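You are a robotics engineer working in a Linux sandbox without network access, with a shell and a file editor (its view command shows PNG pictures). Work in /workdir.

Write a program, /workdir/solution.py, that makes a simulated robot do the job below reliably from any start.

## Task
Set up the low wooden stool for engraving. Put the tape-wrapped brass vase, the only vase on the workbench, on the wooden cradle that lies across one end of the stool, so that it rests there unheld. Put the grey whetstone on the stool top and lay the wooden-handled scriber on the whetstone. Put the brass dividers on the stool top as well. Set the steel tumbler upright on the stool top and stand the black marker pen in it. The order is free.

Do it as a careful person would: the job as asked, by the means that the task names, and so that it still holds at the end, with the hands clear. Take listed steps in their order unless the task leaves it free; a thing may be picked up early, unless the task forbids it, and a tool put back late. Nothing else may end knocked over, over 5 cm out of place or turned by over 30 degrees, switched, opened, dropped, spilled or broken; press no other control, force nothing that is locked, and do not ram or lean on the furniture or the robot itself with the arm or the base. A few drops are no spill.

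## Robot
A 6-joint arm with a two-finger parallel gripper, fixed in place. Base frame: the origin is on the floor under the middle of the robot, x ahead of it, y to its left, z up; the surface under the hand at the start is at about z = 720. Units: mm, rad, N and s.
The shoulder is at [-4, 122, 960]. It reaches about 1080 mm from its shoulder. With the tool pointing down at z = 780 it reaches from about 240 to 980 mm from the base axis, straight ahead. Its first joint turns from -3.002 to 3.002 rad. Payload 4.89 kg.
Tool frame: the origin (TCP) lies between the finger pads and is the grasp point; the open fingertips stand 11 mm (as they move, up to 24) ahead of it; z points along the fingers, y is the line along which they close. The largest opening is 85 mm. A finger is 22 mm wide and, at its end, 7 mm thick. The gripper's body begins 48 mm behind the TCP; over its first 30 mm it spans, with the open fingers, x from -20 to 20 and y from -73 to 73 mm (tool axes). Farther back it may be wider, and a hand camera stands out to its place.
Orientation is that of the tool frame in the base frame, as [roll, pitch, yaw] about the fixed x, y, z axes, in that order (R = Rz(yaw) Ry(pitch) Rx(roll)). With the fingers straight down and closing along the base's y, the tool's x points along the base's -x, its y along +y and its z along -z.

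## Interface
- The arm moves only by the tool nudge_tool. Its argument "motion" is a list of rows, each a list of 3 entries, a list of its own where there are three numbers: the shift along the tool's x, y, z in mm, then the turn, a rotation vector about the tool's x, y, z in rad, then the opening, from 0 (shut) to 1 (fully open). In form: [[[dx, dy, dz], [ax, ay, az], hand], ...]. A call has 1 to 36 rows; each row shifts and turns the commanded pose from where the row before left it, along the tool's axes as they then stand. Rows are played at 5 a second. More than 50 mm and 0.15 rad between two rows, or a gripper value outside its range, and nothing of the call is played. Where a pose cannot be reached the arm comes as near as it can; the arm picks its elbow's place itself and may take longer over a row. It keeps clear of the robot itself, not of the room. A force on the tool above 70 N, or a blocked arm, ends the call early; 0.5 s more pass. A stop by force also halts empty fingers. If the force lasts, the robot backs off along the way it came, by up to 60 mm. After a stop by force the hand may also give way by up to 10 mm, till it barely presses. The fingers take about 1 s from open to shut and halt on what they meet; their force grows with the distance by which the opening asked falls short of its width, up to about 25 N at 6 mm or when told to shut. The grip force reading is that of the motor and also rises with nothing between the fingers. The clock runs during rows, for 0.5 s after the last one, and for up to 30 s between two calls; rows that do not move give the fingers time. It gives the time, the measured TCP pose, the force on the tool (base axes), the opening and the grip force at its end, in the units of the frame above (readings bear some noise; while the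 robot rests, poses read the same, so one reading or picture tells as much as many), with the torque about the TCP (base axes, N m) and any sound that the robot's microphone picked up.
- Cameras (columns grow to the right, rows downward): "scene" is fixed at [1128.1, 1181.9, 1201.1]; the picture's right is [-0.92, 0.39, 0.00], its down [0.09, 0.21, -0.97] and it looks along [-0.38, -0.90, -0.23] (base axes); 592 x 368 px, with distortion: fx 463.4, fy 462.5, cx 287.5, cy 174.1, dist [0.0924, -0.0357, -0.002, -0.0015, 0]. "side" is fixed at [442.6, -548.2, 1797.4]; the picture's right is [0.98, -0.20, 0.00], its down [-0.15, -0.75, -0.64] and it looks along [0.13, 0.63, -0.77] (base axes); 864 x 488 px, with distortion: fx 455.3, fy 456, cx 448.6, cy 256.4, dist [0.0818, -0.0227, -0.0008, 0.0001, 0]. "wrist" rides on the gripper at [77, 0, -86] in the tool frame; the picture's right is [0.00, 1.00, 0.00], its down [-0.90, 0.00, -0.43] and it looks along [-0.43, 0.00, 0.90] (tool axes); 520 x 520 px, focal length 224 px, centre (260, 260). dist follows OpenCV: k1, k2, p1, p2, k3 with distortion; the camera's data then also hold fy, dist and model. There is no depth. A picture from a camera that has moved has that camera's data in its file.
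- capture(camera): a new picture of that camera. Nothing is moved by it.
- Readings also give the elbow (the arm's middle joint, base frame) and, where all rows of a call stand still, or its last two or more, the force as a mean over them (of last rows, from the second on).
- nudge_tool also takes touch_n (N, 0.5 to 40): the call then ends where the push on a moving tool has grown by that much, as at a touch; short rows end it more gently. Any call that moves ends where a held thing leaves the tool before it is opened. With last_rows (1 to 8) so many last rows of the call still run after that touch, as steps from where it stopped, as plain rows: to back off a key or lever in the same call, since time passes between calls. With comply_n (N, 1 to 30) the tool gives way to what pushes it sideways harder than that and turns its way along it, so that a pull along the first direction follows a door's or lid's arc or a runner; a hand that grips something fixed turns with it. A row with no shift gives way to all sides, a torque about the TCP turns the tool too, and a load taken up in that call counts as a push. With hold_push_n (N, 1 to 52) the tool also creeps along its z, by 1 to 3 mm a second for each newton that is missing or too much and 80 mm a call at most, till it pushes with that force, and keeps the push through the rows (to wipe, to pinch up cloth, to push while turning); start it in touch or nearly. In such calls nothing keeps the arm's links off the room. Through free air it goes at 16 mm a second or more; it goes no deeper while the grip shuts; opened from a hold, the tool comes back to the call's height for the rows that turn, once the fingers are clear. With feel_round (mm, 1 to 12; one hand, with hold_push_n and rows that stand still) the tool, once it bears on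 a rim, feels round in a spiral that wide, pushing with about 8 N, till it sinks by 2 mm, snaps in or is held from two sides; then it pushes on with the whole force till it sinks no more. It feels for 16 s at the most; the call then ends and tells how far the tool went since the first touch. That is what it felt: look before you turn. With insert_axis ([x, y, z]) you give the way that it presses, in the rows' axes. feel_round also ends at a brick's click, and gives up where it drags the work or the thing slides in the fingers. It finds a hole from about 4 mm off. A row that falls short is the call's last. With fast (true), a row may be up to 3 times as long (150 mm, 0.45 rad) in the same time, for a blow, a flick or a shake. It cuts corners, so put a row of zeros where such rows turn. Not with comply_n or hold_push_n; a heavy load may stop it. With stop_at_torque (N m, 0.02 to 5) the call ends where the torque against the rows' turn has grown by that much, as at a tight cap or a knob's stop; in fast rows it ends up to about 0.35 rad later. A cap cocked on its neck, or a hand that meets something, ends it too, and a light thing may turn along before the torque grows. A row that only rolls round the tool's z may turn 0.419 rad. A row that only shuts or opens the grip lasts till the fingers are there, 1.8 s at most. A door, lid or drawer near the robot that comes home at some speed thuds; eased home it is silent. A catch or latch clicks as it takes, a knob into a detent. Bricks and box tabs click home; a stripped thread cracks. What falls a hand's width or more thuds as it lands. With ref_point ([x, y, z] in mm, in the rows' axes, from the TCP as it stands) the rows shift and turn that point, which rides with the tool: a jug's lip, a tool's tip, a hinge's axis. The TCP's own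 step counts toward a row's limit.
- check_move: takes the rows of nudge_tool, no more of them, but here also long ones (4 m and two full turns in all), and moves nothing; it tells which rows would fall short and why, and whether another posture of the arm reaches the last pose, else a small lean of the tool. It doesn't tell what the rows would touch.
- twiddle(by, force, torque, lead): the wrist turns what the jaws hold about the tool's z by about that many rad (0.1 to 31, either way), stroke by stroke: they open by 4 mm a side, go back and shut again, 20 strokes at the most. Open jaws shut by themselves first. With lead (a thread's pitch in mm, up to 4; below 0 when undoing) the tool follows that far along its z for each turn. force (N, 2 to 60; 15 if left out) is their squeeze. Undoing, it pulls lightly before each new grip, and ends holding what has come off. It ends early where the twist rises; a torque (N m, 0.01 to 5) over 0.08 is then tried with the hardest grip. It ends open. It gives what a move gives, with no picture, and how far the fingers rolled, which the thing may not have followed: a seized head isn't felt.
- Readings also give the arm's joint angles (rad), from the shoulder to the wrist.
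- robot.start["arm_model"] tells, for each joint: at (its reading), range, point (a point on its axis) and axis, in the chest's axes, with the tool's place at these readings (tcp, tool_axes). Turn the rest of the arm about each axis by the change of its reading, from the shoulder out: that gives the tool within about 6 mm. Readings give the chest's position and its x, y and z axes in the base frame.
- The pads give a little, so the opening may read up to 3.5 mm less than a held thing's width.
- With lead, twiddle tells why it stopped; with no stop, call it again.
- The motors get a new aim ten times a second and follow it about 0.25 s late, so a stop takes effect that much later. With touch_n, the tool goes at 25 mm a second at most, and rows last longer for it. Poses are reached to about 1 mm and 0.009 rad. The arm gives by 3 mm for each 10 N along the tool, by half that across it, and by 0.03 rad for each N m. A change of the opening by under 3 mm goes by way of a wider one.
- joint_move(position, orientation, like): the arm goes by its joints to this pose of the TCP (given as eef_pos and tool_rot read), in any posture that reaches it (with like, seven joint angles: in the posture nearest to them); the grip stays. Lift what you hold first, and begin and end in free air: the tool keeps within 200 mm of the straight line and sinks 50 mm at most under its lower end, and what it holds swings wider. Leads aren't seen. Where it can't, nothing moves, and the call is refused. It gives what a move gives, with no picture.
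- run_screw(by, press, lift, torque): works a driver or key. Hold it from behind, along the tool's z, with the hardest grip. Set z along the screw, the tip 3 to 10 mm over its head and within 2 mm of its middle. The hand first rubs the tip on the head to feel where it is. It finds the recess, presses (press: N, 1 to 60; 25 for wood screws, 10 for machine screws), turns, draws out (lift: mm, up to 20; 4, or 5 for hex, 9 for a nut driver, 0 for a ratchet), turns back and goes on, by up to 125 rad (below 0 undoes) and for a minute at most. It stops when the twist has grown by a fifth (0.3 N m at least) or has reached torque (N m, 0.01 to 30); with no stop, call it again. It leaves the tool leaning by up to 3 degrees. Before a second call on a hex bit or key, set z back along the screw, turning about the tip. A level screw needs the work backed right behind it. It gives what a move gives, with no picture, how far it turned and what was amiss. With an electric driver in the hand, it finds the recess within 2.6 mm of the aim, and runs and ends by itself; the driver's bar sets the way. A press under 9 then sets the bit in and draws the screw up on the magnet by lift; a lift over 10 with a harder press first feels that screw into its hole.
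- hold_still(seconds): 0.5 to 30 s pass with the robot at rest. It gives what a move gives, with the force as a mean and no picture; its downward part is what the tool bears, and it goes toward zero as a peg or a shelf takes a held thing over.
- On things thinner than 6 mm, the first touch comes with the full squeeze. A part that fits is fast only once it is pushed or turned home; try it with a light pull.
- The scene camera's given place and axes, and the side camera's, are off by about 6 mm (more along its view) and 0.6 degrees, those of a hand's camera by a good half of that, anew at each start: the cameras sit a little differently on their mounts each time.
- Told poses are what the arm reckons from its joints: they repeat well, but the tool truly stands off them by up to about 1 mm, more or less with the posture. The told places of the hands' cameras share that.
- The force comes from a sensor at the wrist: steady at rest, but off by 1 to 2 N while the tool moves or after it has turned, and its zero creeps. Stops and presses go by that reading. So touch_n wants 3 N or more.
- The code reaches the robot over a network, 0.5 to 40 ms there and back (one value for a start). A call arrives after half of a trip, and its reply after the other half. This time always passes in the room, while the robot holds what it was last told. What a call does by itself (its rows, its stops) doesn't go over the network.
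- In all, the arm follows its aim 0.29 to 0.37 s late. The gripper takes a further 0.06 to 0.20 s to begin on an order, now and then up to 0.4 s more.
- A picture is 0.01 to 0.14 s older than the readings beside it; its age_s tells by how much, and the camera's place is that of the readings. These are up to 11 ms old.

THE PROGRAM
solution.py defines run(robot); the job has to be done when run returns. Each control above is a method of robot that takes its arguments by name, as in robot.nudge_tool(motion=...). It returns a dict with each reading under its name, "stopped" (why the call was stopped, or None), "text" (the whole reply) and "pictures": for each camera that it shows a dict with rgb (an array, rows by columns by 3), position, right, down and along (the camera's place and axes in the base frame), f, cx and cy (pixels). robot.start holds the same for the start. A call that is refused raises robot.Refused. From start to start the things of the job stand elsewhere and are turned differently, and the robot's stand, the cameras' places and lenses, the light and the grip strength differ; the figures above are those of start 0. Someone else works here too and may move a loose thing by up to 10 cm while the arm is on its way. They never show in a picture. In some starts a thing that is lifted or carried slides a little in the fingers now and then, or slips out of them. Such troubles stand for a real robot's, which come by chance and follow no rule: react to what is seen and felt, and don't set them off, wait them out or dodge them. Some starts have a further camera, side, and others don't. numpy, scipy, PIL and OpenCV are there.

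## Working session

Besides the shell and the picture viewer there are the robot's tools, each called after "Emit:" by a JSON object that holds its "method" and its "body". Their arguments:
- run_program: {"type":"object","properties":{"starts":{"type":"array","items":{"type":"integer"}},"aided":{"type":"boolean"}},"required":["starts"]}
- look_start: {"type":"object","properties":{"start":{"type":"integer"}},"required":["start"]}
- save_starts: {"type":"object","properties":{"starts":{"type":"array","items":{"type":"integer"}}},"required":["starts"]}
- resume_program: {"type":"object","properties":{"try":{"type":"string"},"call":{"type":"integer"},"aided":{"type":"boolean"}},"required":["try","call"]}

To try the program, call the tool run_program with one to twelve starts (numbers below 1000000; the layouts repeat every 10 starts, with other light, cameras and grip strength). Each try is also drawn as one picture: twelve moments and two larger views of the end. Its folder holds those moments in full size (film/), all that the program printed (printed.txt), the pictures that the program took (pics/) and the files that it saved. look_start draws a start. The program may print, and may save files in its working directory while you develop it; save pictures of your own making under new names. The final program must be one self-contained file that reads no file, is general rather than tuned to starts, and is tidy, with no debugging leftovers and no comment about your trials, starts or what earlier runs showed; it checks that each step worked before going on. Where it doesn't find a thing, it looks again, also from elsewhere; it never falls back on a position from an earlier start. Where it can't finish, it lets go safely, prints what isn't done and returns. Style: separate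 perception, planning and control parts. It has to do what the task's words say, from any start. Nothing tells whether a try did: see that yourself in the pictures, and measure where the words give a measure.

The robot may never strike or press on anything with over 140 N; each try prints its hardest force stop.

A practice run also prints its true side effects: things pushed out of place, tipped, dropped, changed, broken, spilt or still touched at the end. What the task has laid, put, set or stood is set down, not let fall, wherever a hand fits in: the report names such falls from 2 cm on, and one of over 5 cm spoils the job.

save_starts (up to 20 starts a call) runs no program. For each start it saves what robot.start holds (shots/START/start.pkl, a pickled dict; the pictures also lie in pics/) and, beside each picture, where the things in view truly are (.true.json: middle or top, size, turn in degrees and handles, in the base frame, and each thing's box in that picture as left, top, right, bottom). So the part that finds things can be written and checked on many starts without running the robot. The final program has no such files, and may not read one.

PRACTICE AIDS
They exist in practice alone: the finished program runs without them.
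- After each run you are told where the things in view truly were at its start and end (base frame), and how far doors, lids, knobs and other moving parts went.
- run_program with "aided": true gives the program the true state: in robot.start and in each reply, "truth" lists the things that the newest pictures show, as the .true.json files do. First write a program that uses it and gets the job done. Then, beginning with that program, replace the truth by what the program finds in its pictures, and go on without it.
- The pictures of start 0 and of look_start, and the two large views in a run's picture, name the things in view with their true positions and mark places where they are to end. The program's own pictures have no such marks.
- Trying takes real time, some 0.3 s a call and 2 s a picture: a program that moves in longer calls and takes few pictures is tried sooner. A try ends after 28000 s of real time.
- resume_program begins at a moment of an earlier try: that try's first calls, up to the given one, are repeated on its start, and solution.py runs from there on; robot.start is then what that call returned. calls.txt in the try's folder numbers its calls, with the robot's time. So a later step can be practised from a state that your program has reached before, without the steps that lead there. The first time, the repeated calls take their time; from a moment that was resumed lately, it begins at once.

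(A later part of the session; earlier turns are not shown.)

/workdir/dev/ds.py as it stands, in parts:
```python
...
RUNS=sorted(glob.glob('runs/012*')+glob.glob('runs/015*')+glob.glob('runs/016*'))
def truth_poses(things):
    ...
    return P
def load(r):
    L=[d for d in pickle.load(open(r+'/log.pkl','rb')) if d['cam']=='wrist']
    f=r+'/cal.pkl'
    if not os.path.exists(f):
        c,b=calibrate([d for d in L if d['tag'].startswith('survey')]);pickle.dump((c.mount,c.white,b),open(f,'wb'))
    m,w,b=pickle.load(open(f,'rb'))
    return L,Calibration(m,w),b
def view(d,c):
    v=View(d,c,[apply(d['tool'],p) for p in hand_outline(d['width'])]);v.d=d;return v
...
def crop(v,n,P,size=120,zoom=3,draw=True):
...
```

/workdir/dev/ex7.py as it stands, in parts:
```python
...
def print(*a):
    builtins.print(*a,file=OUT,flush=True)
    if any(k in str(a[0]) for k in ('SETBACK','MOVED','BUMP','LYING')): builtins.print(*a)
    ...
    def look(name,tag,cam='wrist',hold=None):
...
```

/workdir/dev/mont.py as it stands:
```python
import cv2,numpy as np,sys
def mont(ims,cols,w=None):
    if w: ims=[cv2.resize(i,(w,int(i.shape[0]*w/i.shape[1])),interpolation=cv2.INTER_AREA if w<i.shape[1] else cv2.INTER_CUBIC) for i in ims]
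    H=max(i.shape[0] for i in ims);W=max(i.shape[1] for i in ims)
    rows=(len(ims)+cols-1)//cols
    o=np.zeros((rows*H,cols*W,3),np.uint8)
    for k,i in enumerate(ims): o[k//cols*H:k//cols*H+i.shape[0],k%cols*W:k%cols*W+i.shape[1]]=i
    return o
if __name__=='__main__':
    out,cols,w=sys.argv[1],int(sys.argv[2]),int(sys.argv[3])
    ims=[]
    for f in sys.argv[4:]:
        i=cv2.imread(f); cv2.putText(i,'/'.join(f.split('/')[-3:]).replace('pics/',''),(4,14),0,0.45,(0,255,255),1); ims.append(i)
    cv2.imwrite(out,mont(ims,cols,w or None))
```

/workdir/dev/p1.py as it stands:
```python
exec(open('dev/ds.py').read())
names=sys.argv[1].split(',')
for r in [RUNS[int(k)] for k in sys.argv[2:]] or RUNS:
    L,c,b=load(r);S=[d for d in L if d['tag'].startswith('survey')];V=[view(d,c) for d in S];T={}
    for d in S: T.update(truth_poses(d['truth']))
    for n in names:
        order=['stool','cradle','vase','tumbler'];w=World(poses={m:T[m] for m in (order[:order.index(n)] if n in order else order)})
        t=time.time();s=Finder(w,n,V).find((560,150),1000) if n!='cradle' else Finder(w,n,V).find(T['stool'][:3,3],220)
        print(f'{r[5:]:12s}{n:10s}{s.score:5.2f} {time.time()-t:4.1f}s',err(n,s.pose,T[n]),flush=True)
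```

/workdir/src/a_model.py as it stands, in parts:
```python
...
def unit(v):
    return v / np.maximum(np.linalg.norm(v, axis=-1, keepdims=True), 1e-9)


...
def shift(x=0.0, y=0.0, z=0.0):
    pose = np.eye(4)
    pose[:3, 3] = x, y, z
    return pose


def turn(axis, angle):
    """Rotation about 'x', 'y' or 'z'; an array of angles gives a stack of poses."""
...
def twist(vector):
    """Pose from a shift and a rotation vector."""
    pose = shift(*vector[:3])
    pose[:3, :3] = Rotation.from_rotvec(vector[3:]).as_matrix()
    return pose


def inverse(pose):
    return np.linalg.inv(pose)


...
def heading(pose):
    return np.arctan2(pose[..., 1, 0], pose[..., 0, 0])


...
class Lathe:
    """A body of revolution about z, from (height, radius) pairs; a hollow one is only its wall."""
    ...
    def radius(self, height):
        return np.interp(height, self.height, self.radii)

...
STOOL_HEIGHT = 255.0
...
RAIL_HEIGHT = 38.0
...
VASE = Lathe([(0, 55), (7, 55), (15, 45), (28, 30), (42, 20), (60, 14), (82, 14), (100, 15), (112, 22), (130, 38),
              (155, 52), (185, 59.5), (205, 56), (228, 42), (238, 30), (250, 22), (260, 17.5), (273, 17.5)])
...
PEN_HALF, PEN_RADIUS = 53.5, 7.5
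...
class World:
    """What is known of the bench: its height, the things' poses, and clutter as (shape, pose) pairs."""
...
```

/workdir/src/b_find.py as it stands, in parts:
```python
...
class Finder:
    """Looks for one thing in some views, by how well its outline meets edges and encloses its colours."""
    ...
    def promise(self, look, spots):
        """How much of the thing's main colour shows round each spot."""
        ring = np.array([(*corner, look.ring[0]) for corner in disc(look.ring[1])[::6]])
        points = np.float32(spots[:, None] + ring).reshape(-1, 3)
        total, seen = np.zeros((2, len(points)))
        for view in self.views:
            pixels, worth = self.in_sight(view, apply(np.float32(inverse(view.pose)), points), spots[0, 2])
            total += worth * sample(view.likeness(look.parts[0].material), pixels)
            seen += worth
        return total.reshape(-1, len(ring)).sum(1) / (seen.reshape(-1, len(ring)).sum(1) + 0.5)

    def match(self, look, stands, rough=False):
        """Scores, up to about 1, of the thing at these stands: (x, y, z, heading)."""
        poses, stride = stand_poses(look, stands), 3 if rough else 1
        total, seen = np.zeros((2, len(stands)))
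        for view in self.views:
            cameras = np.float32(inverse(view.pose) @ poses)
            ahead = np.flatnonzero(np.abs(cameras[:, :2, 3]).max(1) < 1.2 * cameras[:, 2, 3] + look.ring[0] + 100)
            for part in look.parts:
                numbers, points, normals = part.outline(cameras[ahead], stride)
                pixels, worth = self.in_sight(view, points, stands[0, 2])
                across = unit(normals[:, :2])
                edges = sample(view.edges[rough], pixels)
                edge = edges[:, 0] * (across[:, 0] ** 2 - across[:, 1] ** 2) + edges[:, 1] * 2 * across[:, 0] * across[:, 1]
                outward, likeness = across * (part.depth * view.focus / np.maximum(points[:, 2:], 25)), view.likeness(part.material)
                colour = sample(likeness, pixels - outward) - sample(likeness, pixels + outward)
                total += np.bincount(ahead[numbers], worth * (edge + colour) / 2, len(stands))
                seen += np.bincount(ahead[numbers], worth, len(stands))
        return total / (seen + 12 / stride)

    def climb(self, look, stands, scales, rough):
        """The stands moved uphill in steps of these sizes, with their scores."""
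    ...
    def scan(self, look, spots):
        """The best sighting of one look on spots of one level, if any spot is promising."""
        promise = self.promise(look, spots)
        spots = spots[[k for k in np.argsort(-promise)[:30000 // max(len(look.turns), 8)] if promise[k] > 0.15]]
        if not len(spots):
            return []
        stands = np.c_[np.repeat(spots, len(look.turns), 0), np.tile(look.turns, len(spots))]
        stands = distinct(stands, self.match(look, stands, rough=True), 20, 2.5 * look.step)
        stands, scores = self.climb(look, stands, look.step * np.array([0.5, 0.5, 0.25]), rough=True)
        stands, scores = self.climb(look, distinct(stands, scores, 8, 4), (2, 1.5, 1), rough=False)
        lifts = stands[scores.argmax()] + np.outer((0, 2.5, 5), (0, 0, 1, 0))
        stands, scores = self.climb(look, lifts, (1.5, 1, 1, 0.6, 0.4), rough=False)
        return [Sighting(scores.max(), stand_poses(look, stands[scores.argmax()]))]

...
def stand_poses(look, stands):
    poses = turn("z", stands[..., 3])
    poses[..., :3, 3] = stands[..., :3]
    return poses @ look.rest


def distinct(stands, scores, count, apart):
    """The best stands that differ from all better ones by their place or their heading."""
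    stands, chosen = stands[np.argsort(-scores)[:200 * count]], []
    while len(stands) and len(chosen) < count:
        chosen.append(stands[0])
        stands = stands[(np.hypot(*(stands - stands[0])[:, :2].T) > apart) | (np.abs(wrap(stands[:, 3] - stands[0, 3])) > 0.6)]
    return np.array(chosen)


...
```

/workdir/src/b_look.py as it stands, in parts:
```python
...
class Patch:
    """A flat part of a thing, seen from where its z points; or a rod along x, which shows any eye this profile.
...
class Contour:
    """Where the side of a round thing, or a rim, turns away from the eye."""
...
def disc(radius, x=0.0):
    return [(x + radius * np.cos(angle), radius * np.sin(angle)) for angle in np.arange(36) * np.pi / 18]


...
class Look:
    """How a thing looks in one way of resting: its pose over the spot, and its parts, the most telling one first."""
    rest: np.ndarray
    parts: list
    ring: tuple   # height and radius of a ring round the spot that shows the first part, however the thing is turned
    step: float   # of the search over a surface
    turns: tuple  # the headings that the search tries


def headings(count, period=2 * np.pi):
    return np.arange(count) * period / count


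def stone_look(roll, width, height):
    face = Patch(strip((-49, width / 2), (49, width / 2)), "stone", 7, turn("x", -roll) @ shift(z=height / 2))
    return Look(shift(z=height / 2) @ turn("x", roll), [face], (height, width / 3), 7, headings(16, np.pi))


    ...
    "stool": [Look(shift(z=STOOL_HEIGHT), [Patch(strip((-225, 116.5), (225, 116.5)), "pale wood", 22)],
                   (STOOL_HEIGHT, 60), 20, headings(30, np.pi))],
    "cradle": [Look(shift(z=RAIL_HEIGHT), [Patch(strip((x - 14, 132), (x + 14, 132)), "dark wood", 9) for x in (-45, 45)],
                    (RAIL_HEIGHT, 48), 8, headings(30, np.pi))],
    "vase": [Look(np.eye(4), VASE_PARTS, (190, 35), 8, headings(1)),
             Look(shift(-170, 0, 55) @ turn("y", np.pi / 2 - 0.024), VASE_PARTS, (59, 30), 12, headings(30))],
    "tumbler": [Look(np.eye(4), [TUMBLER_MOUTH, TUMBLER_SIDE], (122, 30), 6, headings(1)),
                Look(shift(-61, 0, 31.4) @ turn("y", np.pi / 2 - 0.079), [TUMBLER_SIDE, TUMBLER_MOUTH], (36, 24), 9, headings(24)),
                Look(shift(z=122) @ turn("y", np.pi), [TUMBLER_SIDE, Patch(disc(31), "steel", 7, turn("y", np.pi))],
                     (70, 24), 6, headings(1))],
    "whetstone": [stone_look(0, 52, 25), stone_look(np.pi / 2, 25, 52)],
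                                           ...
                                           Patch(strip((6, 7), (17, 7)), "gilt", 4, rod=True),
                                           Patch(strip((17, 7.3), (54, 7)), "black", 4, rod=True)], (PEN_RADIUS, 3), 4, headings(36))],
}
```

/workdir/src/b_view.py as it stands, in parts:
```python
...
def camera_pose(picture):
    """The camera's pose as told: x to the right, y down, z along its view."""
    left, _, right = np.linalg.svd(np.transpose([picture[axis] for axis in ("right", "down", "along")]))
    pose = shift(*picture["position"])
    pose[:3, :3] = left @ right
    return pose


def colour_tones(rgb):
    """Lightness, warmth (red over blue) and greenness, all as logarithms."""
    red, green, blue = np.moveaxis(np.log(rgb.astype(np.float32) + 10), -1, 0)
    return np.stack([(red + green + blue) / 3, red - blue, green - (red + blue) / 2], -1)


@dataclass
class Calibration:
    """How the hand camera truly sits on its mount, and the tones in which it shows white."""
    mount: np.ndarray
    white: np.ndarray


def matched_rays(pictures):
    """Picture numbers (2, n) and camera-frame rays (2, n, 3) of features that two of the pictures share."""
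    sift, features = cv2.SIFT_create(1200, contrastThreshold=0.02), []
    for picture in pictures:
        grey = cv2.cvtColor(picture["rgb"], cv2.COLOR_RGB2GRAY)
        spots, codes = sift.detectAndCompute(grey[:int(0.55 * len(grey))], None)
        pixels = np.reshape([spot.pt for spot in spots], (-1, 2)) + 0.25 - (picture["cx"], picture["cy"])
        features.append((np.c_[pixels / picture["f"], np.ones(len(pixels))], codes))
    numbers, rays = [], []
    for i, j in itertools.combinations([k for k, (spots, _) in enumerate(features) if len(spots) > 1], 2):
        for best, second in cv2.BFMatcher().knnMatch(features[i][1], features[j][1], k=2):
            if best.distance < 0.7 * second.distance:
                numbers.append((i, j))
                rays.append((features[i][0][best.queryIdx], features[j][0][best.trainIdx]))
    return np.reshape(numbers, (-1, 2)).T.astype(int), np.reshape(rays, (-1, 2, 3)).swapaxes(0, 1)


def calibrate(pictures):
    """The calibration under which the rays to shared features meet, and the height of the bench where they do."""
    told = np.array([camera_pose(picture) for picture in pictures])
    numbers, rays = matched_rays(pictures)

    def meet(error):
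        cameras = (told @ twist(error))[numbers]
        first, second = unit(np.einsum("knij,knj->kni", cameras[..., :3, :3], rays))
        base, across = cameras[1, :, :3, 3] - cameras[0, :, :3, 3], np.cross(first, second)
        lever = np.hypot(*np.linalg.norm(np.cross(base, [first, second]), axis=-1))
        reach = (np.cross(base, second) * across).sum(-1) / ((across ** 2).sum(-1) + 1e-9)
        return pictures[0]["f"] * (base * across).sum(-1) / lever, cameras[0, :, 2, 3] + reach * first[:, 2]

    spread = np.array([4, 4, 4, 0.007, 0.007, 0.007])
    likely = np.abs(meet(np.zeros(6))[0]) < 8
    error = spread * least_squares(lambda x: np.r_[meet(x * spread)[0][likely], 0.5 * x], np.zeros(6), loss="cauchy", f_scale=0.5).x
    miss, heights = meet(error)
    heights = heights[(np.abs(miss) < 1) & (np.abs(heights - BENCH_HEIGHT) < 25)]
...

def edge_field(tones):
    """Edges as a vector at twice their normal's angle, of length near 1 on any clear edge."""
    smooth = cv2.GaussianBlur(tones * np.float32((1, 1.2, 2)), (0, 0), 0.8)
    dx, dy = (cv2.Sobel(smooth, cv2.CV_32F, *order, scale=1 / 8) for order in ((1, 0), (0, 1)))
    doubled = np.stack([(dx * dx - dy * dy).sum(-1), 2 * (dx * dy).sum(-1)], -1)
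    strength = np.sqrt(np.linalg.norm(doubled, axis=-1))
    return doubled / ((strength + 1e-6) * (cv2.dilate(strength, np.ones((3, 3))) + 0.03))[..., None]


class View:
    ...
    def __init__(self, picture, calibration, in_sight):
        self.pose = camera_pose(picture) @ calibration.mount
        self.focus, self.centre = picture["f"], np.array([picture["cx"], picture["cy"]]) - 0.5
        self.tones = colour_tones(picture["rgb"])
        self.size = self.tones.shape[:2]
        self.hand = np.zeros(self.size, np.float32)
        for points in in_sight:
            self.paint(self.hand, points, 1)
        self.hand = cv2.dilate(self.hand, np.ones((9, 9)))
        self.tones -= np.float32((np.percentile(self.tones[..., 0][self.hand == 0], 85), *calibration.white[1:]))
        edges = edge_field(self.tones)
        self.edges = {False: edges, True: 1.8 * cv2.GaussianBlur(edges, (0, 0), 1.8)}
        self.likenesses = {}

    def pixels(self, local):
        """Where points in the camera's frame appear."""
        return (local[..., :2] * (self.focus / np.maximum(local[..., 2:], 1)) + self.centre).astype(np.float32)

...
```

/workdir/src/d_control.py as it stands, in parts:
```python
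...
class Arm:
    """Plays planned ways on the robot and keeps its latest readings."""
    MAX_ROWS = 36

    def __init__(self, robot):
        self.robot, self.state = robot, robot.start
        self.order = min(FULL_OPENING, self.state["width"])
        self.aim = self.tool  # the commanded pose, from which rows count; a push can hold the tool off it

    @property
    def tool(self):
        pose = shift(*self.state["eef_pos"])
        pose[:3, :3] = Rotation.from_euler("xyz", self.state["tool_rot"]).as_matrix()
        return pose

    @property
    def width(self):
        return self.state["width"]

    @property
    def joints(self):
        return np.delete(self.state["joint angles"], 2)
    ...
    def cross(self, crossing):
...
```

View /workdir/tmp/a.png

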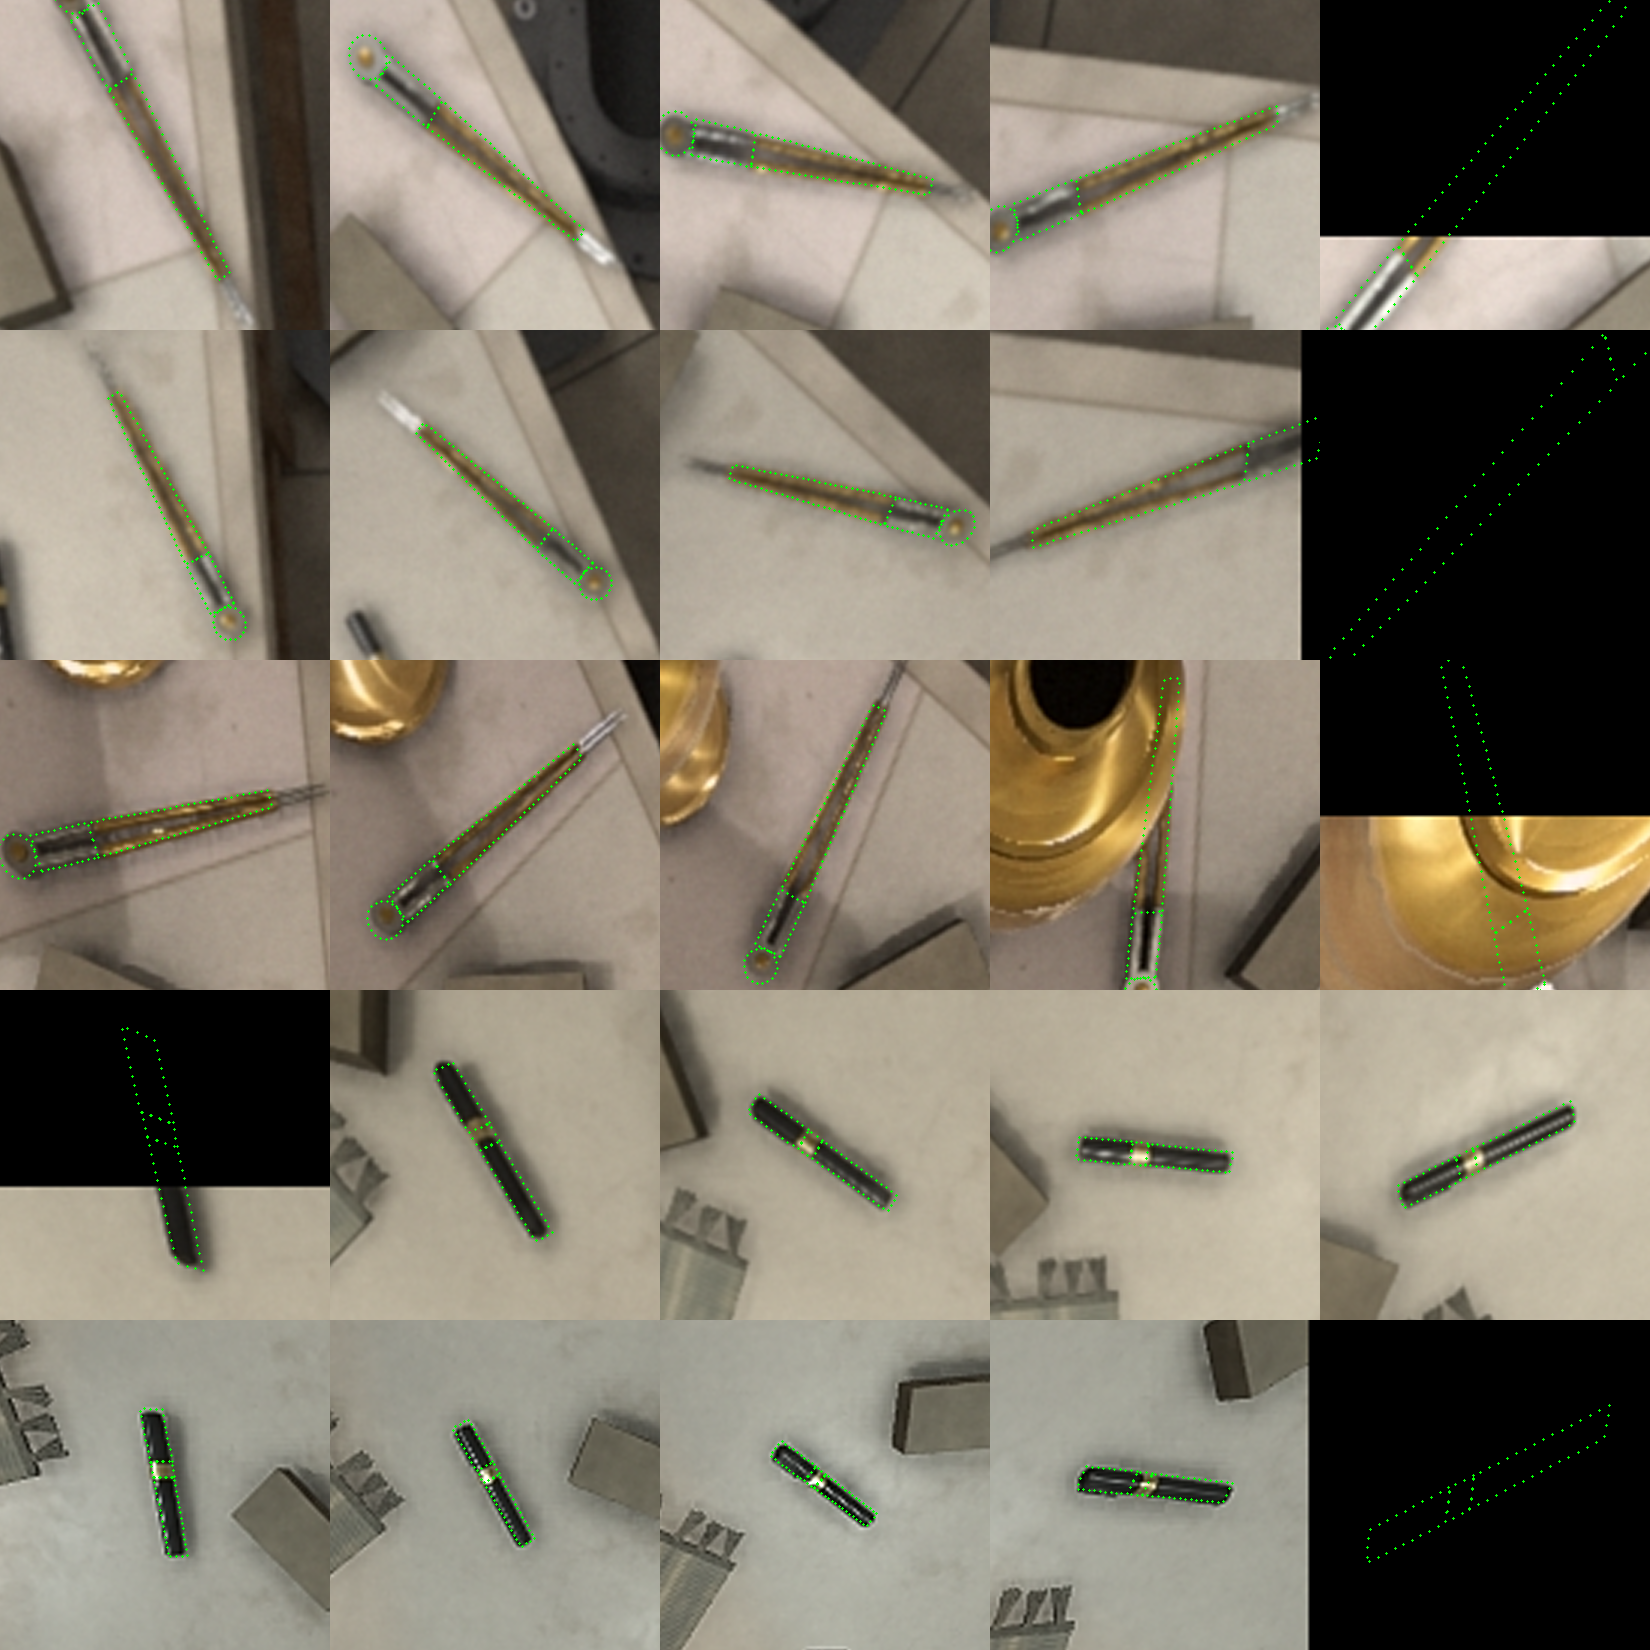

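```bash
cd /workdir; python3 - <<'E'
s=open('src/b_view.py').read()
a=s.index('@dataclass\nclass Calibration');b=s.index('def edge_field')
s=s[:a]+'''class Calibration:
    """How the hand camera truly sits on its mount, and the tones in which it shows white; both learned from its pictures."""
    SPREAD = np.array([4, 4, 4, 0.006, 0.006, 0.006])  # of the mount's error
    ENOUGH = 30

    def __init__(self):
        self.mount, self.white = np.eye(4), np.zeros(3)
        self.cameras, self.features, self.bright, self.pairs, self.rays = [], [], [], [], []

    def add(self, picture):
        """Take in a picture: its bright tones, and the features that it shares with the earlier ones."""
        if len(self.cameras) >= self.ENOUGH:
            return
        rgb = picture["rgb"][:int(0.55 * len(picture["rgb"]))]
        tones = colour_tones(rgb[::4, ::4]).reshape(-1, 3)
        self.bright.append(tones[(tones[:, 0] >= np.percentile(tones[:, 0], 60)) & (rgb[::4, ::4].max(-1).ravel() < 245)])
        spots, codes = cv2.SIFT_create(1200, contrastThreshold=0.02).detectAndCompute(cv2.cvtColor(rgb, cv2.COLOR_RGB2GRAY), None)
        if len(spots) < 2:
            return
        pixels = np.array([spot.pt for spot in spots]) + 0.25 - (picture["cx"], picture["cy"])
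        rays = unit(np.c_[pixels, np.full(len(pixels), picture["f"])])
        for number, (earlier_rays, earlier_codes) in enumerate(self.features):
            for best, second in cv2.BFMatcher().knnMatch(codes, earlier_codes, k=2):
                if best.distance < 0.7 * second.distance:
                    self.pairs.append((len(self.features), number))
                    self.rays.append((rays[best.queryIdx], earlier_rays[best.trainIdx]))
        self.cameras.append(camera_pose(picture))
        self.features.append((rays, codes))

    def solve(self):
        """Find the mount under which the rays to shared features meet."""
        self.white = np.median(np.concatenate(self.bright), 0)
        if len(self.pairs) < 50:
            return
        told, pairs, rays = np.array(self.cameras), np.array(self.pairs).T, np.swapaxes(self.rays, 0, 1)

        def misses(error):
            cameras = (told @ twist(error * self.SPREAD))[pairs]
            first, second = np.einsum("knij,knj->kni", cameras[..., :3, :3], rays)
            base = cameras[1, :, :3, 3] - cameras[0, :, :3, 3]
            lever = np.hypot(*np.linalg.norm(np.cross(base, [first, second]), axis=-1))
            return 250 * (base * np.cross(first, second)).sum(-1) / (lever + 5)

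        error, likely = np.zeros(6), np.abs(misses(np.zeros(6))) < 10
        for scale in (3.0, 1.0, 0.5):
            error = least_squares(lambda x: np.r_[misses(x)[likely], 0.5 * x], error, loss="cauchy", f_scale=scale, ftol=1e-5).x
        self.mount = twist(error * self.SPREAD)


'''+s[b:]
s=s.replace('''        self.pose = camera_pose(picture) @ calibration.mount
''','''        self.told, self.calibration = camera_pose(picture), calibration
''')
s=s.replace('''    def pixels(self, local):''','''    @property
    def pose(self):
        return self.told @ self.calibration.mount

    def pixels(self, local):''')
open('src/b_view.py','w').write(s)

s=open('src/b_find.py').read()
s=s.replace('''        """How much of the thing's main colour shows round each spot."""
        ring = np.array([(*corner, look.ring[0]) for corner in disc(look.ring[1])[::6]])
        points = np.float32(spots[:, None] + ring).reshape(-1, 3)
''','''        """How much of the thing's main colour shows close round each spot, and not farther out."""
        height, *radii = look.rings
        rings = np.array([(*corner, height) for radius in radii for corner in disc(radius)[::7][:5]])
        points = np.float32(spots[:, None] + rings).reshape(-1, 3)
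''')
s=s.replace('''        return total.reshape(-1, len(ring)).sum(1) / (seen.reshape(-1, len(ring)).sum(1) + 0.5)
''','''        inner, outer = (total.reshape(-1, 2, 5).sum(-1) / (seen.reshape(-1, 2, 5).sum(-1) + 0.5)).T
        return inner * (1 - 0.8 * outer)
''')
s=s.replace("look.ring[0] + 100","look.rings[0] + 100")
s=s.replace("[:30000 // max(len(look.turns), 8)] if promise[k] > 0.15]]","[:min(1500, 50000 // len(look.turns))] if promise[k] > 0.1]]")
s=s.replace('''        lifts = stands''','''        if len(look.turns) > 1:
            stands = variants(look, stands[scores.argmax()])
            stands, scores = self.climb(look, distinct(stands, self.match(look, stands), 4, 4), (2, 1.5, 1), rough=False)
        lifts = stands''')
s=s.replace('''def distinct(''','''def variants(look, stand):
    """The stand slid along the thing's length, either way round: such poses look much alike."""
    slides = np.array([turn("z", flip) @ shift(by) for flip in (0, np.pi) for by in range(-40, 41, 2)])
    frames = stand_poses(look, stand) @ inverse(look.rest) @ slides
    return np.c_[frames[:, :3, 3], heading(frames)]


def distinct(''')
open('src/b_find.py','w').write(s)

s=open('src/b_look.py').read()
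s=s.replace("    ring: tuple   # height and radius of a ring round the spot that shows the first part, however the thing is turned",
"    rings: tuple  # a height, and radii round the spot that lie on the first part and mostly off it")
for a,b in (("(height, width / 3)","(height, width / 3, 62)"),("(STOOL_HEIGHT, 60)","(STOOL_HEIGHT, 60, 280)"),("(RAIL_HEIGHT, 48)","(RAIL_HEIGHT, 48, 160)"),
 ("(190, 35)","(190, 35, 100)"),("(59, 30)","(59, 30, 100)"),("(122, 30)","(122, 30, 55)"),("(36, 24)","(36, 24, 90)"),("(70, 24)","(70, 24, 75)"),("(6, 3)","(6, 3, 25)"),("(6, 5)","(6, 5, 25)"),("(PEN_RADIUS, 3)","(PEN_RADIUS, 3, 25)")):
    assert a in s,a;s=s.replace(a,b)
open('src/b_look.py','w').write(s)
s=open('dev/ds.py').read()
a=s.index('def load(r)');b=s.index('def view(')
s=s[:a]+'''def load(r,which='all'):
    L=[d for d in pickle.load(open(r+'/log.pkl','rb')) if d['cam']=='wrist']
    f=r+f'/cal_{which}.pkl';c=Calibration()
    if not os.path.exists(f):
        for d in L:
            if d['tag'].startswith('survey') or which=='all' and d['tag'].split()[-1] in('view','ready','after'): c.add(d)
        c.solve();pickle.dump((c.mount,c.white),open(f,'wb'))
    c.mount,c.white=pickle.load(open(f,'rb'))
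    return L,c,720
'''+s[b:]
open('dev/ds.py','w').write(s)
E
cat > tmp/t.py <<'E'
exec(open('dev/ds.py').read())
def f(m): return np.r_[m[:3,3],Rotation.from_matrix(m[:3,:3]).as_rotvec()*1e3]
for r in RUNS[int(sys.argv[1])::2]:
    t=time.time();L,c,b=load(r,'survey');t1=time.time();L,c2,b=load(r);B=pickle.load(open(r+'/best.pkl','rb'));print(r,f(c.mount)-f(B),f(c2.mount)-f(B),c.white,c2.white,round(t1-t,1),round(time.time()-t1,1))
E
(python3 tmp/t.py 0 > tmp/o1.txt & python3 tmp/t.py 1 > tmp/o2.txt; wait); cat tmp/o1.txt tmp/o2.txt
(python3 dev/p1.py stool,cradle,vase,tumbler,whetstone,scriber,dividers,pen 0 1 2 3 4 > tmp/o1.txt 2>&1 &  python3 dev/p1.py stool,cradle,vase,tumbler,whetstone,scriber,dividers,pen 5 6 7 8 9 >tmp/o2.txt 2>&1; wait); cat tmp/o1.txt tmp/o2.txt | sort -k2,2 -s
```

```text
runs/012_start1 [ 1.73 -0.16 -2.18  0.15 -1.41 -0.57] [ 0.13 -0.09 -0.11 -0.1  -0.19  0.06] [ 5.31  0.15 -0.01] [ 5.28  0.15 -0.  ] 1.6 7.1
runs/015_start15 [ 0.   -1.95 -1.03 -1.55  1.6  -0.79] [-0.02 -0.02 -0.25  0.01  0.09  0.05] [5.25 0.13 0.01] [5.24 0.13 0.02] 1.4 6.5
runs/015_start6 [-0.62 -0.57 -1.87 -1.77  1.17 -0.06] [ 0.39  0.3  -0.11  0.36 -0.07 -0.47] [5.24 0.17 0.03] [5.22 0.17 0.03] 1.1 5.2
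runs/016_start10 [ 0.94 -1.47 -2.46 -2.56 -1.   -0.82] [-0.15 -0.27 -0.09 -0.17 -0.23  0.16] [5.13 0.15 0.  ] [5.14 0.15 0.  ] 1.7 6.4
runs/016_start14 [ 0.56  0.08  1.06  0.4  -0.57 -0.34] [ 0.27  0.03  0.04  0.14 -0.97  0.27] [5.13 0.11 0.01] [5.13 0.11 0.02] 1.1 4.0
runs/012_start7 [ 1.14 -2.76 -1.4  -3.15 -0.17 -1.21] [-0.21  0.    0.02 -0.17  0.43 -0.03] [5.16 0.17 0.  ] [5.17 0.18 0.01] 1.5 6.3
runs/015_start3 [-0.49 -1.19 -0.62 -1.89  0.73  0.23] [-0.86 -0.05 -0.08  0.    0.55  0.68] [5.17 0.12 0.03] [5.17 0.11 0.03] 1.1 3.9
runs/015_start8 [ 0.83 -0.92 -1.79 -3.67 -0.3  -1.16] [-0.28  0.14  0.15  0.33  0.01  0.23] [5.31 0.12 0.  ] [5.3  0.11 0.01] 1.2 6.0
runs/016_start12 [ 1.85 -0.54  0.12  5.03  2.95 -3.84] [ 0.2  -0.22  0.12  1.22  0.55 -0.63] [5.23 0.05 0.01] [5.23 0.05 0.01] 1.1 6.2
runs/016_start9 [-0.88  1.04  0.19  2.49  1.01  0.41] [-0.4  -0.23 -0.26 -0.74  1.   -0.08] [5.24 0.13 0.01] [5.22 0.13 0.02] 1.2 4.6
012_start1  cradle     0.59  5.4s   1.0   0.1   0.0    0.4
012_start7  cradle     0.62  4.8s  -0.1  -2.6   2.5   -0.2
015_start3  cradle     0.53  4.9s   1.3  -1.5   2.5   -0.3
015_start6  cradle     0.67  4.9s   3.1  -2.0   0.0    0.0
015_start8  cradle     0.62  4.2s   2.0  -2.7   0.0    0.2
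016_start9  cradle     0.60  6.0s   1.1  -0.4   0.0    0.2
012_start1  dividers   0.47 10.6s   1.0   1.0   0.0   -0.3
012_start7  dividers   0.36 10.5s   1.0  -1.1   0.0   -1.3
015_start3  dividers   0.54 11.1s   0.9   1.2   0.0    0.3
015_start6  dividers   0.39  9.9s   3.0   1.3   0.0   -0.0
015_start8  dividers   0.48  9.9s  -1.3  -0.8   0.0    0.3
016_start9  dividers   0.45 10.0s  -0.2  -1.0   0.0    0.6
012_start1  pen        0.52  7.5s  -0.5   0.3  -0.5   -0.5
012_start7  pen        0.49  9.0s  -1.3  -0.1  -0.5   -0.9
015_start3  pen        0.56  9.1s  -0.9   1.4   2.0   -0.3
015_start6  pen        0.54  7.5s  -0.0   1.0   4.5   -0.6
015_start8  pen        0.53  8.4s  -0.4   0.7  -0.5   -0.3
016_start9  pen        0.53  5.8s  -1.0  -1.0  -0.5   -0.4
012_start1  scriber    0.46 11.1s   0.1  -0.5   0.0    0.5
012_start7  scriber    0.46 11.4s   0.3   0.6   0.0   -0.1
015_start3  scriber    0.52 12.4s  -1.2   0.8   0.0   -0.7
015_start6  scriber    0.44  8.9s  -0.0   1.5   0.0   -1.7
015_start8  scriber    0.52 10.7s  -1.0   1.2   0.0   -0.6
016_start9  scriber    0.47 10.7s   1.2  -1.3   0.0   -0.3
012_start1  stool      0.55  4.6s  -1.0   0.0   0.0    0.0
012_start7  stool      0.56  3.3s   0.8  -2.1   0.0   -0.1
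015_start3  stool      0.52  2.2s  -1.4   0.0   2.5    0.1
015_start6  stool      0.54  3.0s   2.1  -0.2   2.5   -0.0
015_start8  stool      0.54  4.1s   1.4  -2.5   0.0    0.2
016_start9  stool      0.55  5.5s  -1.4  -0.2   0.0   -0.2
012_start1  tumbler    0.50 14.4s   0.0   0.1   0.0    0.0
012_start7  tumbler    0.57 13.6s   0.4   0.0   0.0    0.0
015_start3  tumbler    0.58 14.5s   1.4   1.0   0.0    0.0
015_start6  tumbler    0.50 13.0s   0.9  -1.0   0.0    0.0
015_start8  tumbler    0.52 13.9s   1.5  -0.4   0.0    0.0
016_start9  tumbler    0.54 15.3s  -2.4   1.8   0.0    0.0
012_start1  vase       0.34 18.2s   1.0  -3.0   5.5    0.0
012_start7  vase       0.33 14.6s  -0.1   0.5   5.5    0.0
015_start3  vase       0.32 13.9s  -0.9   0.8   5.5    0.0
015_start6  vase       0.38 16.6s   1.2  -2.1   0.5    0.0
015_start8  vase       0.38 16.1s  -0.7   0.9   5.5    0.0
016_start9  vase       0.34 15.6s  -1.0  -0.9   3.0    0.0
012_start1  whetstone  0.51  5.4s  -1.0  -0.7   0.5    0.6
012_start7  whetstone  0.57  5.8s  -0.1   0.3   0.5   -1.0
015_start3  whetstone  0.62  8.0s   1.3   1.1   0.5   -0.4
015_start6  whetstone  0.54  6.2s   0.5  -2.2   0.5    0.7
015_start8  whetstone  0.63  8.3s   1.0   1.2   0.5    0.7
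016_start9  whetstone  0.59  7.3s   0.3   0.2   0.5   -0.1
015_start15 cradle     0.61  4.2s   2.2  -1.0   0.0    0.0
016_start10 cradle     0.55  4.9s  -2.3  -2.0   2.5    0.2
016_start12 cradle     0.65  4.5s   2.6  -1.4   0.0    0.0
016_start14 cradle     0.64  4.9s   0.4  -1.6   0.0    0.2
015_start15 dividers   0.44 10.2s   2.3  -0.3   0.0    0.3
016_start10 dividers   0.47 11.2s   0.0  -0.8   0.0   -0.9
016_start12 dividers   0.43 11.1s   1.8   0.1  -2.0    0.3
016_start14 dividers   0.50 11.2s   0.2  -0.6   0.0   -0.5
015_start15 pen        0.53  7.5s  -1.0   0.8   2.0   -0.8
016_start10 pen        0.55 10.0s  -0.2  -0.4  -0.5   -0.8
016_start12 pen        0.57  8.3s  -1.7   1.4   2.0   -0.5
016_start14 pen        0.52  9.1s  -0.2  -1.0  -0.5   -0.3
015_start15 scriber    0.47  8.8s  -0.8  -0.0   0.0   -0.5
016_start10 scriber    0.46 10.0s   0.9   1.3   0.0   -0.6
016_start12 scriber    0.41  9.5s -39.7 156.9  38.0   75.6 !!!
016_start14 scriber    0.44  9.1s   0.9   0.2   0.0   -0.9
015_start15 stool      0.56  3.4s   0.5  -1.0   0.0   -0.0
016_start10 stool      0.55  2.1s  -0.4   0.0   2.5    0.3
016_start12 stool      0.56  2.6s   1.7   1.5   2.5    0.0
016_start14 stool      0.55  3.2s  -0.5   1.0   0.0    0.1
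015_start15 tumbler    0.61 12.2s  -0.3  -0.3   2.5    0.0
016_start10 tumbler    0.59 13.7s  -0.5  -0.4   0.0    0.0
016_start12 tumbler    0.55 14.8s  -1.2   2.0   0.0    0.0
016_start14 tumbler    0.58 15.4s  -0.9  -0.3   0.0    0.0
015_start15 vase       0.34 16.9s   0.8  -0.8   5.5    0.0
016_start10 vase       0.36 16.0s  -1.4  -0.6   3.0    0.0
016_start12 vase       0.32 14.8s  -0.4   2.1   3.0    0.0
016_start14 vase       0.42 13.5s  -0.1  -0.2   0.5    0.0
015_start15 whetstone  0.63  6.9s   0.3   0.4   0.5    0.2
016_start10 whetstone  0.52  6.7s   0.4   1.1   0.5    0.4
016_start12 whetstone  0.54  7.1s   0.1  -1.2   0.5   -0.4
016_start14 whetstone  0.57  7.7s   0.4   0.7   0.5    0.7
```

```bash
cd /workdir; cat > tmp/t.py <<'E'
exec(open('dev/ds.py').read())
ims=[]
for k in (3,6):
    r=RUNS[k];L,c,b=load(r);D={d['tag']:d for d in L[::-1]}
    for n,tag in (('vase','vase ready'),('vase','survey 4'),('vase','survey 2'),('tumbler','tumbler ready')):
        d=D[tag];v=view(d,c);P=truth_poses(d['truth'])[n];ims.append(crop(v,n,P,*((500,1) if 'vase r' in tag else (250,2))))
    d=[d for d in L if d['tag']=='vase after'][0];v=view(d,c);P=truth_poses(d['truth'])['vase'];ims.append(crop(v,'vase',P,500,1))
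    for n,tag in (('vase','vase view'),('vase','survey 3'),('vase','survey 5'),('tumbler','tumbler after'),('tumbler','pen over')):
        d=D[tag];v=view(d,c);P=truth_poses(d['truth']).get(n);ims.append(crop(v,n,P,250,2) if P is not None else ims[-1]*0)
cv2.imwrite('tmp/a.png',mont(ims[:16],4))
E
python3 tmp/t.py
```

```text
(no output)
```

View /workdir/tmp/a.png

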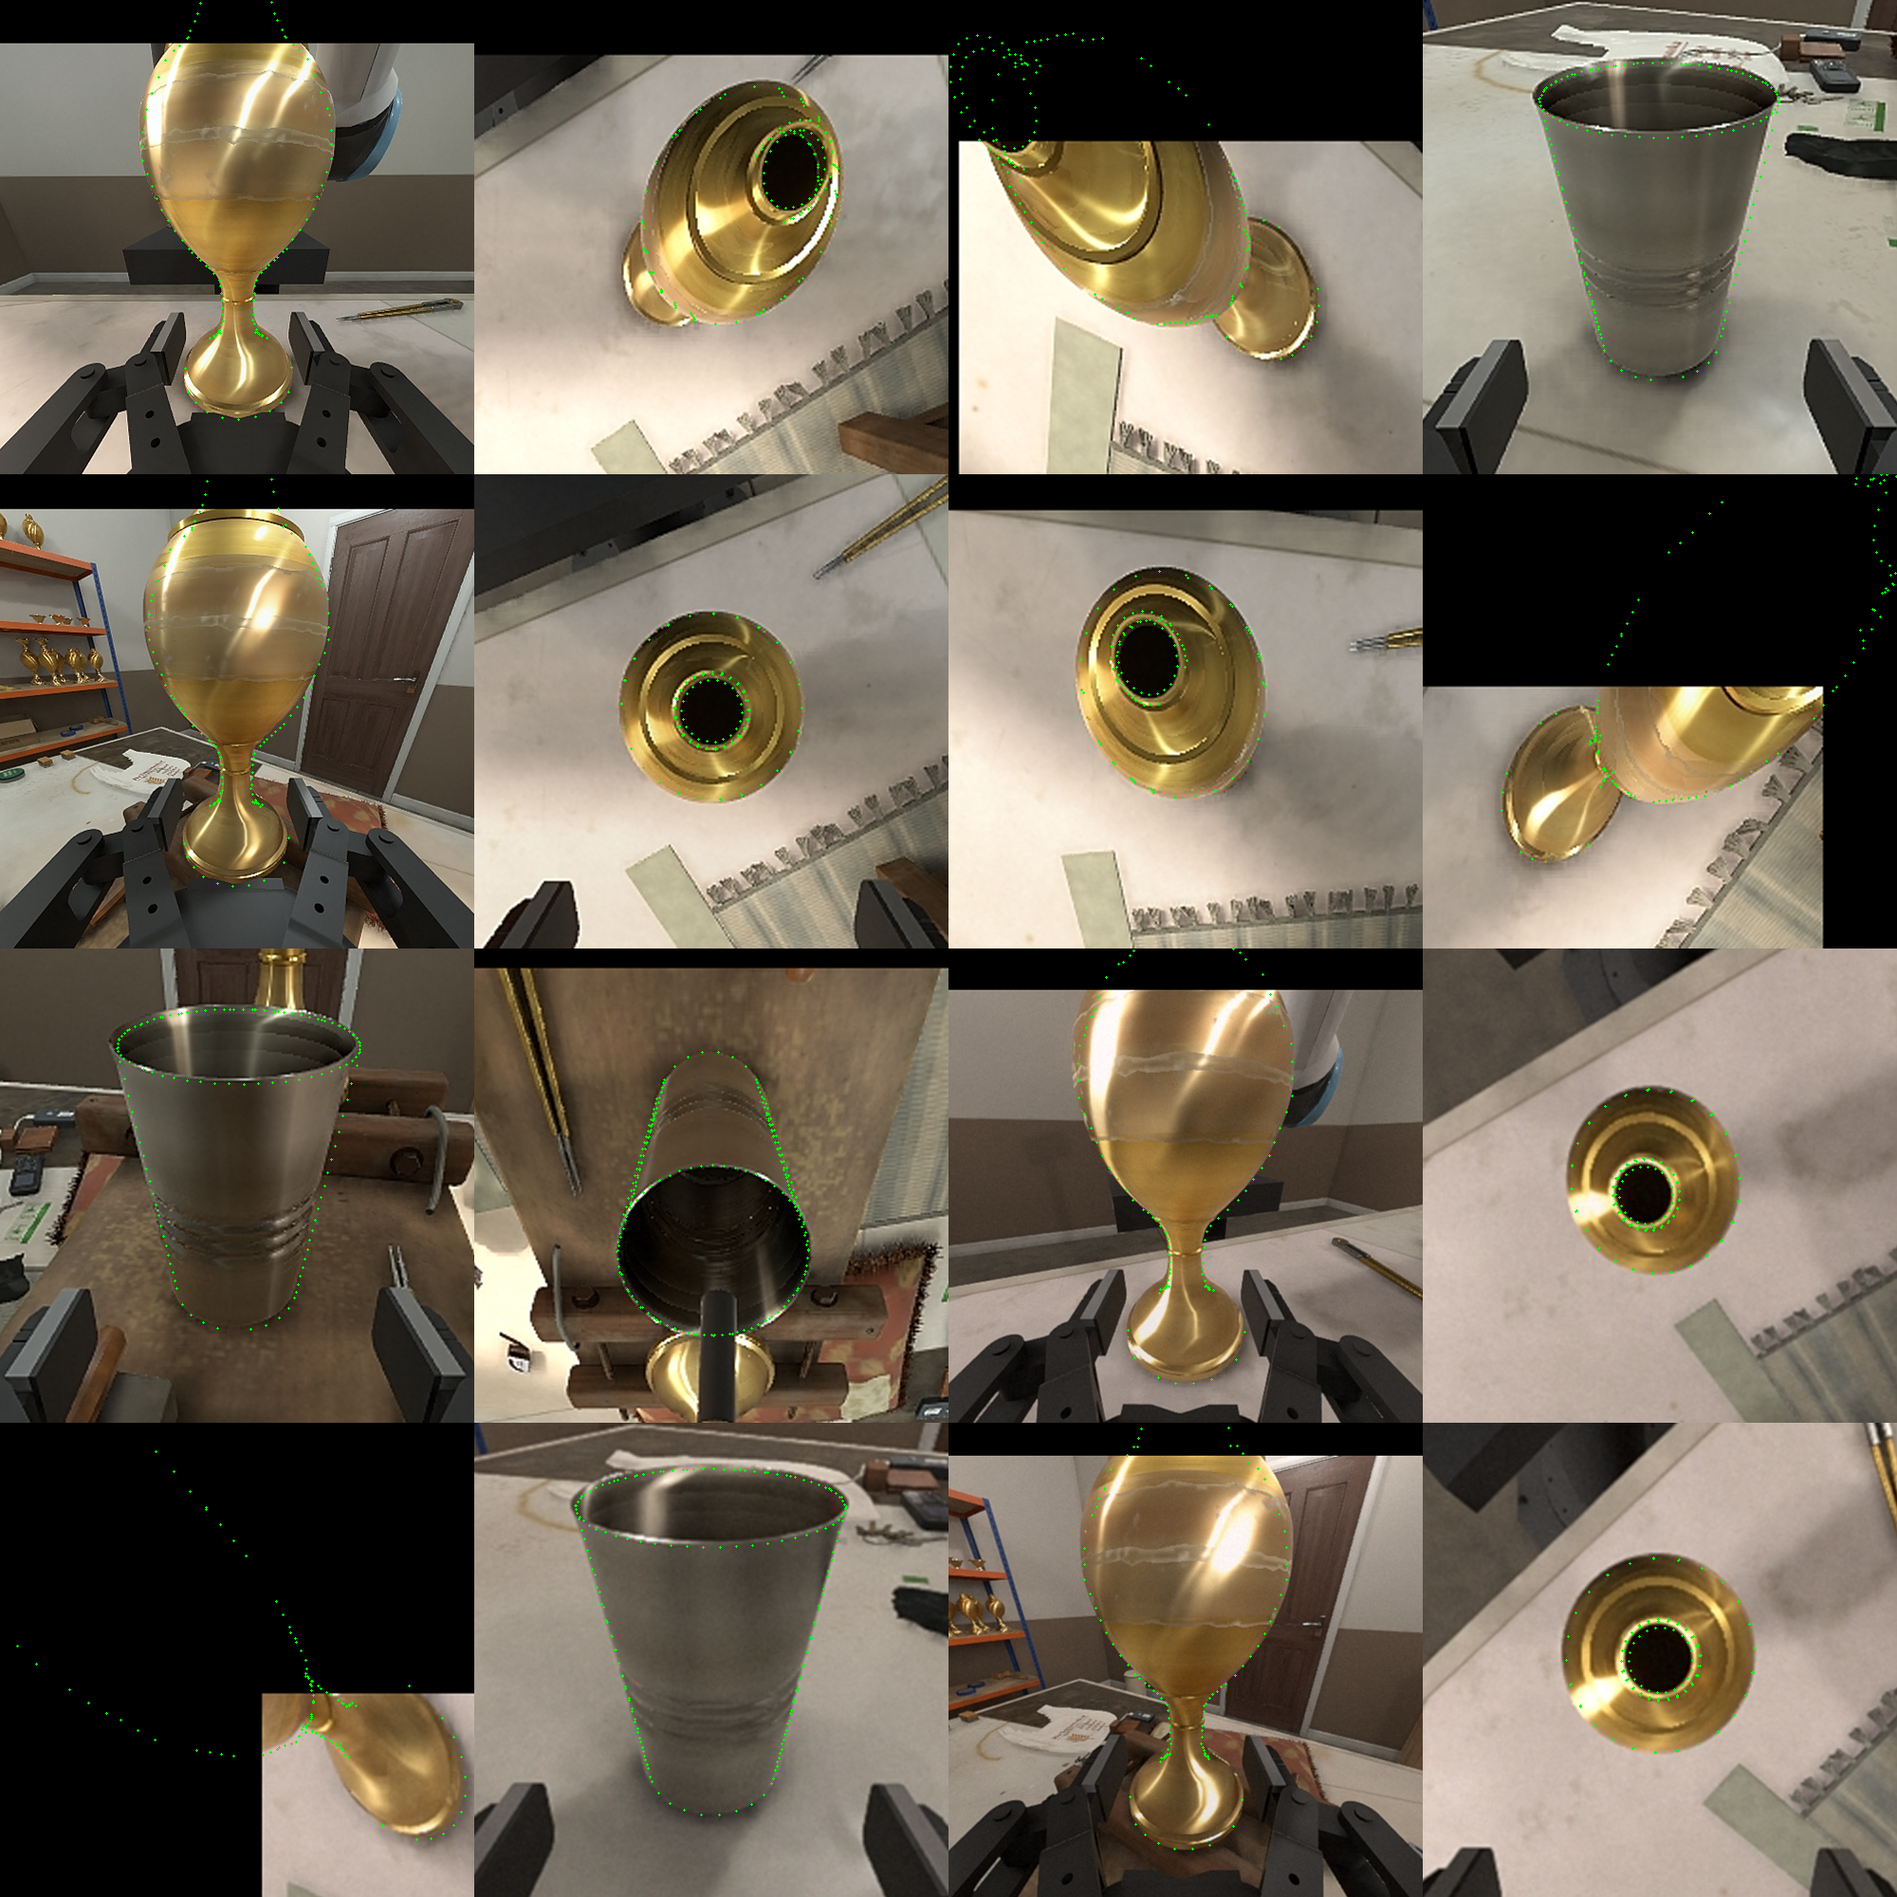

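```bash
cd /workdir; cat > tmp/t.py <<'E'
exec(open('dev/ds.py').read())
sets=[]
for r in RUNS[2:]:
    L,c,b=load(r);D={d['tag']:d for d in L[::-1]}
    if 'vase ready' not in D: continue
    for tags in (['vase ready','vase view']+[f'survey {k}' for k in range(6)],['vase after']):
        T=truth_poses(D[tags[0]]['truth'])['vase'];sets.append([Finder(World(),'vase',[view(D[t],c) for t in tags]),np.r_[T[:3,3],0][None]])
H=np.array([0,7,15,28,42,55,70,85,100,112,130,145,160,175,190,205,218,228,238,250,260,273.]);R=VASE.radius(H)
def look(R,m=14):
    c=Contour(Lathe(list(zip(H,R))),3.5,'brass',8);return Look(np.eye(4),[c,Patch(disc(m),'hollow',5,shift(z=273))],(190,35,100),8,headings(1))
def tot(R,m=14):
    lk=look(R,m);return np.mean([F.match(lk,s)[0] for F,s in sets])
for it in range(2):
    lk=look(R)
    for q in sets: q[1]=q[0].climb(lk,q[1],(1,.6,.4),False)[0]
    print(tot(R))
    for k in range(len(H)):
        opts=[R+d*(np.arange(len(H))==k) for d in ((-3,-1.5,0,1.5,3) if it==0 else (-1.4,-.7,0,.7,1.4))];R=max(opts,key=tot)
    print(tot(R),[(int(h),round(float(x),1)) for h,x in zip(H,R)],flush=True)
print([(m,round(tot(R,m),3)) for m in (13,14,14.5,15,16)])
E
python3 tmp/t.py
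```

```text
0.4883173831159229
0.5985482903745973 [(0, 55.0), (7, 52.0), (15, 48.0), (28, 30.0), (42, 21.5), (55, 15.7), (70, 14.0), (85, 14.2), (100, 12.0), (112, 20.5), (130, 36.5), (145, 47.9), (160, 54.8), (175, 60.0), (190, 58.6), (205, 56.0), (218, 51.1), (228, 45.0), (238, 33.0), (250, 25.0), (260, 14.5), (273, 20.5)]
0.6101242201666918
0.6317701498528397 [(0, 55.7), (7, 52.7), (15, 48.7), (28, 30.0), (42, 22.9), (55, 16.4), (70, 13.3), (85, 14.2), (100, 13.4), (112, 20.5), (130, 36.5), (145, 47.9), (160, 54.8), (175, 60.0), (190, 58.6), (205, 56.0), (218, 52.5), (228, 45.7), (238, 34.4), (250, 25.7), (260, 13.1), (273, 21.9)]
[(13, np.float64(0.629)), (14, np.float64(0.632)), (14.5, np.float64(0.632)), (15, np.float64(0.63)), (16, np.float64(0.625))]
```

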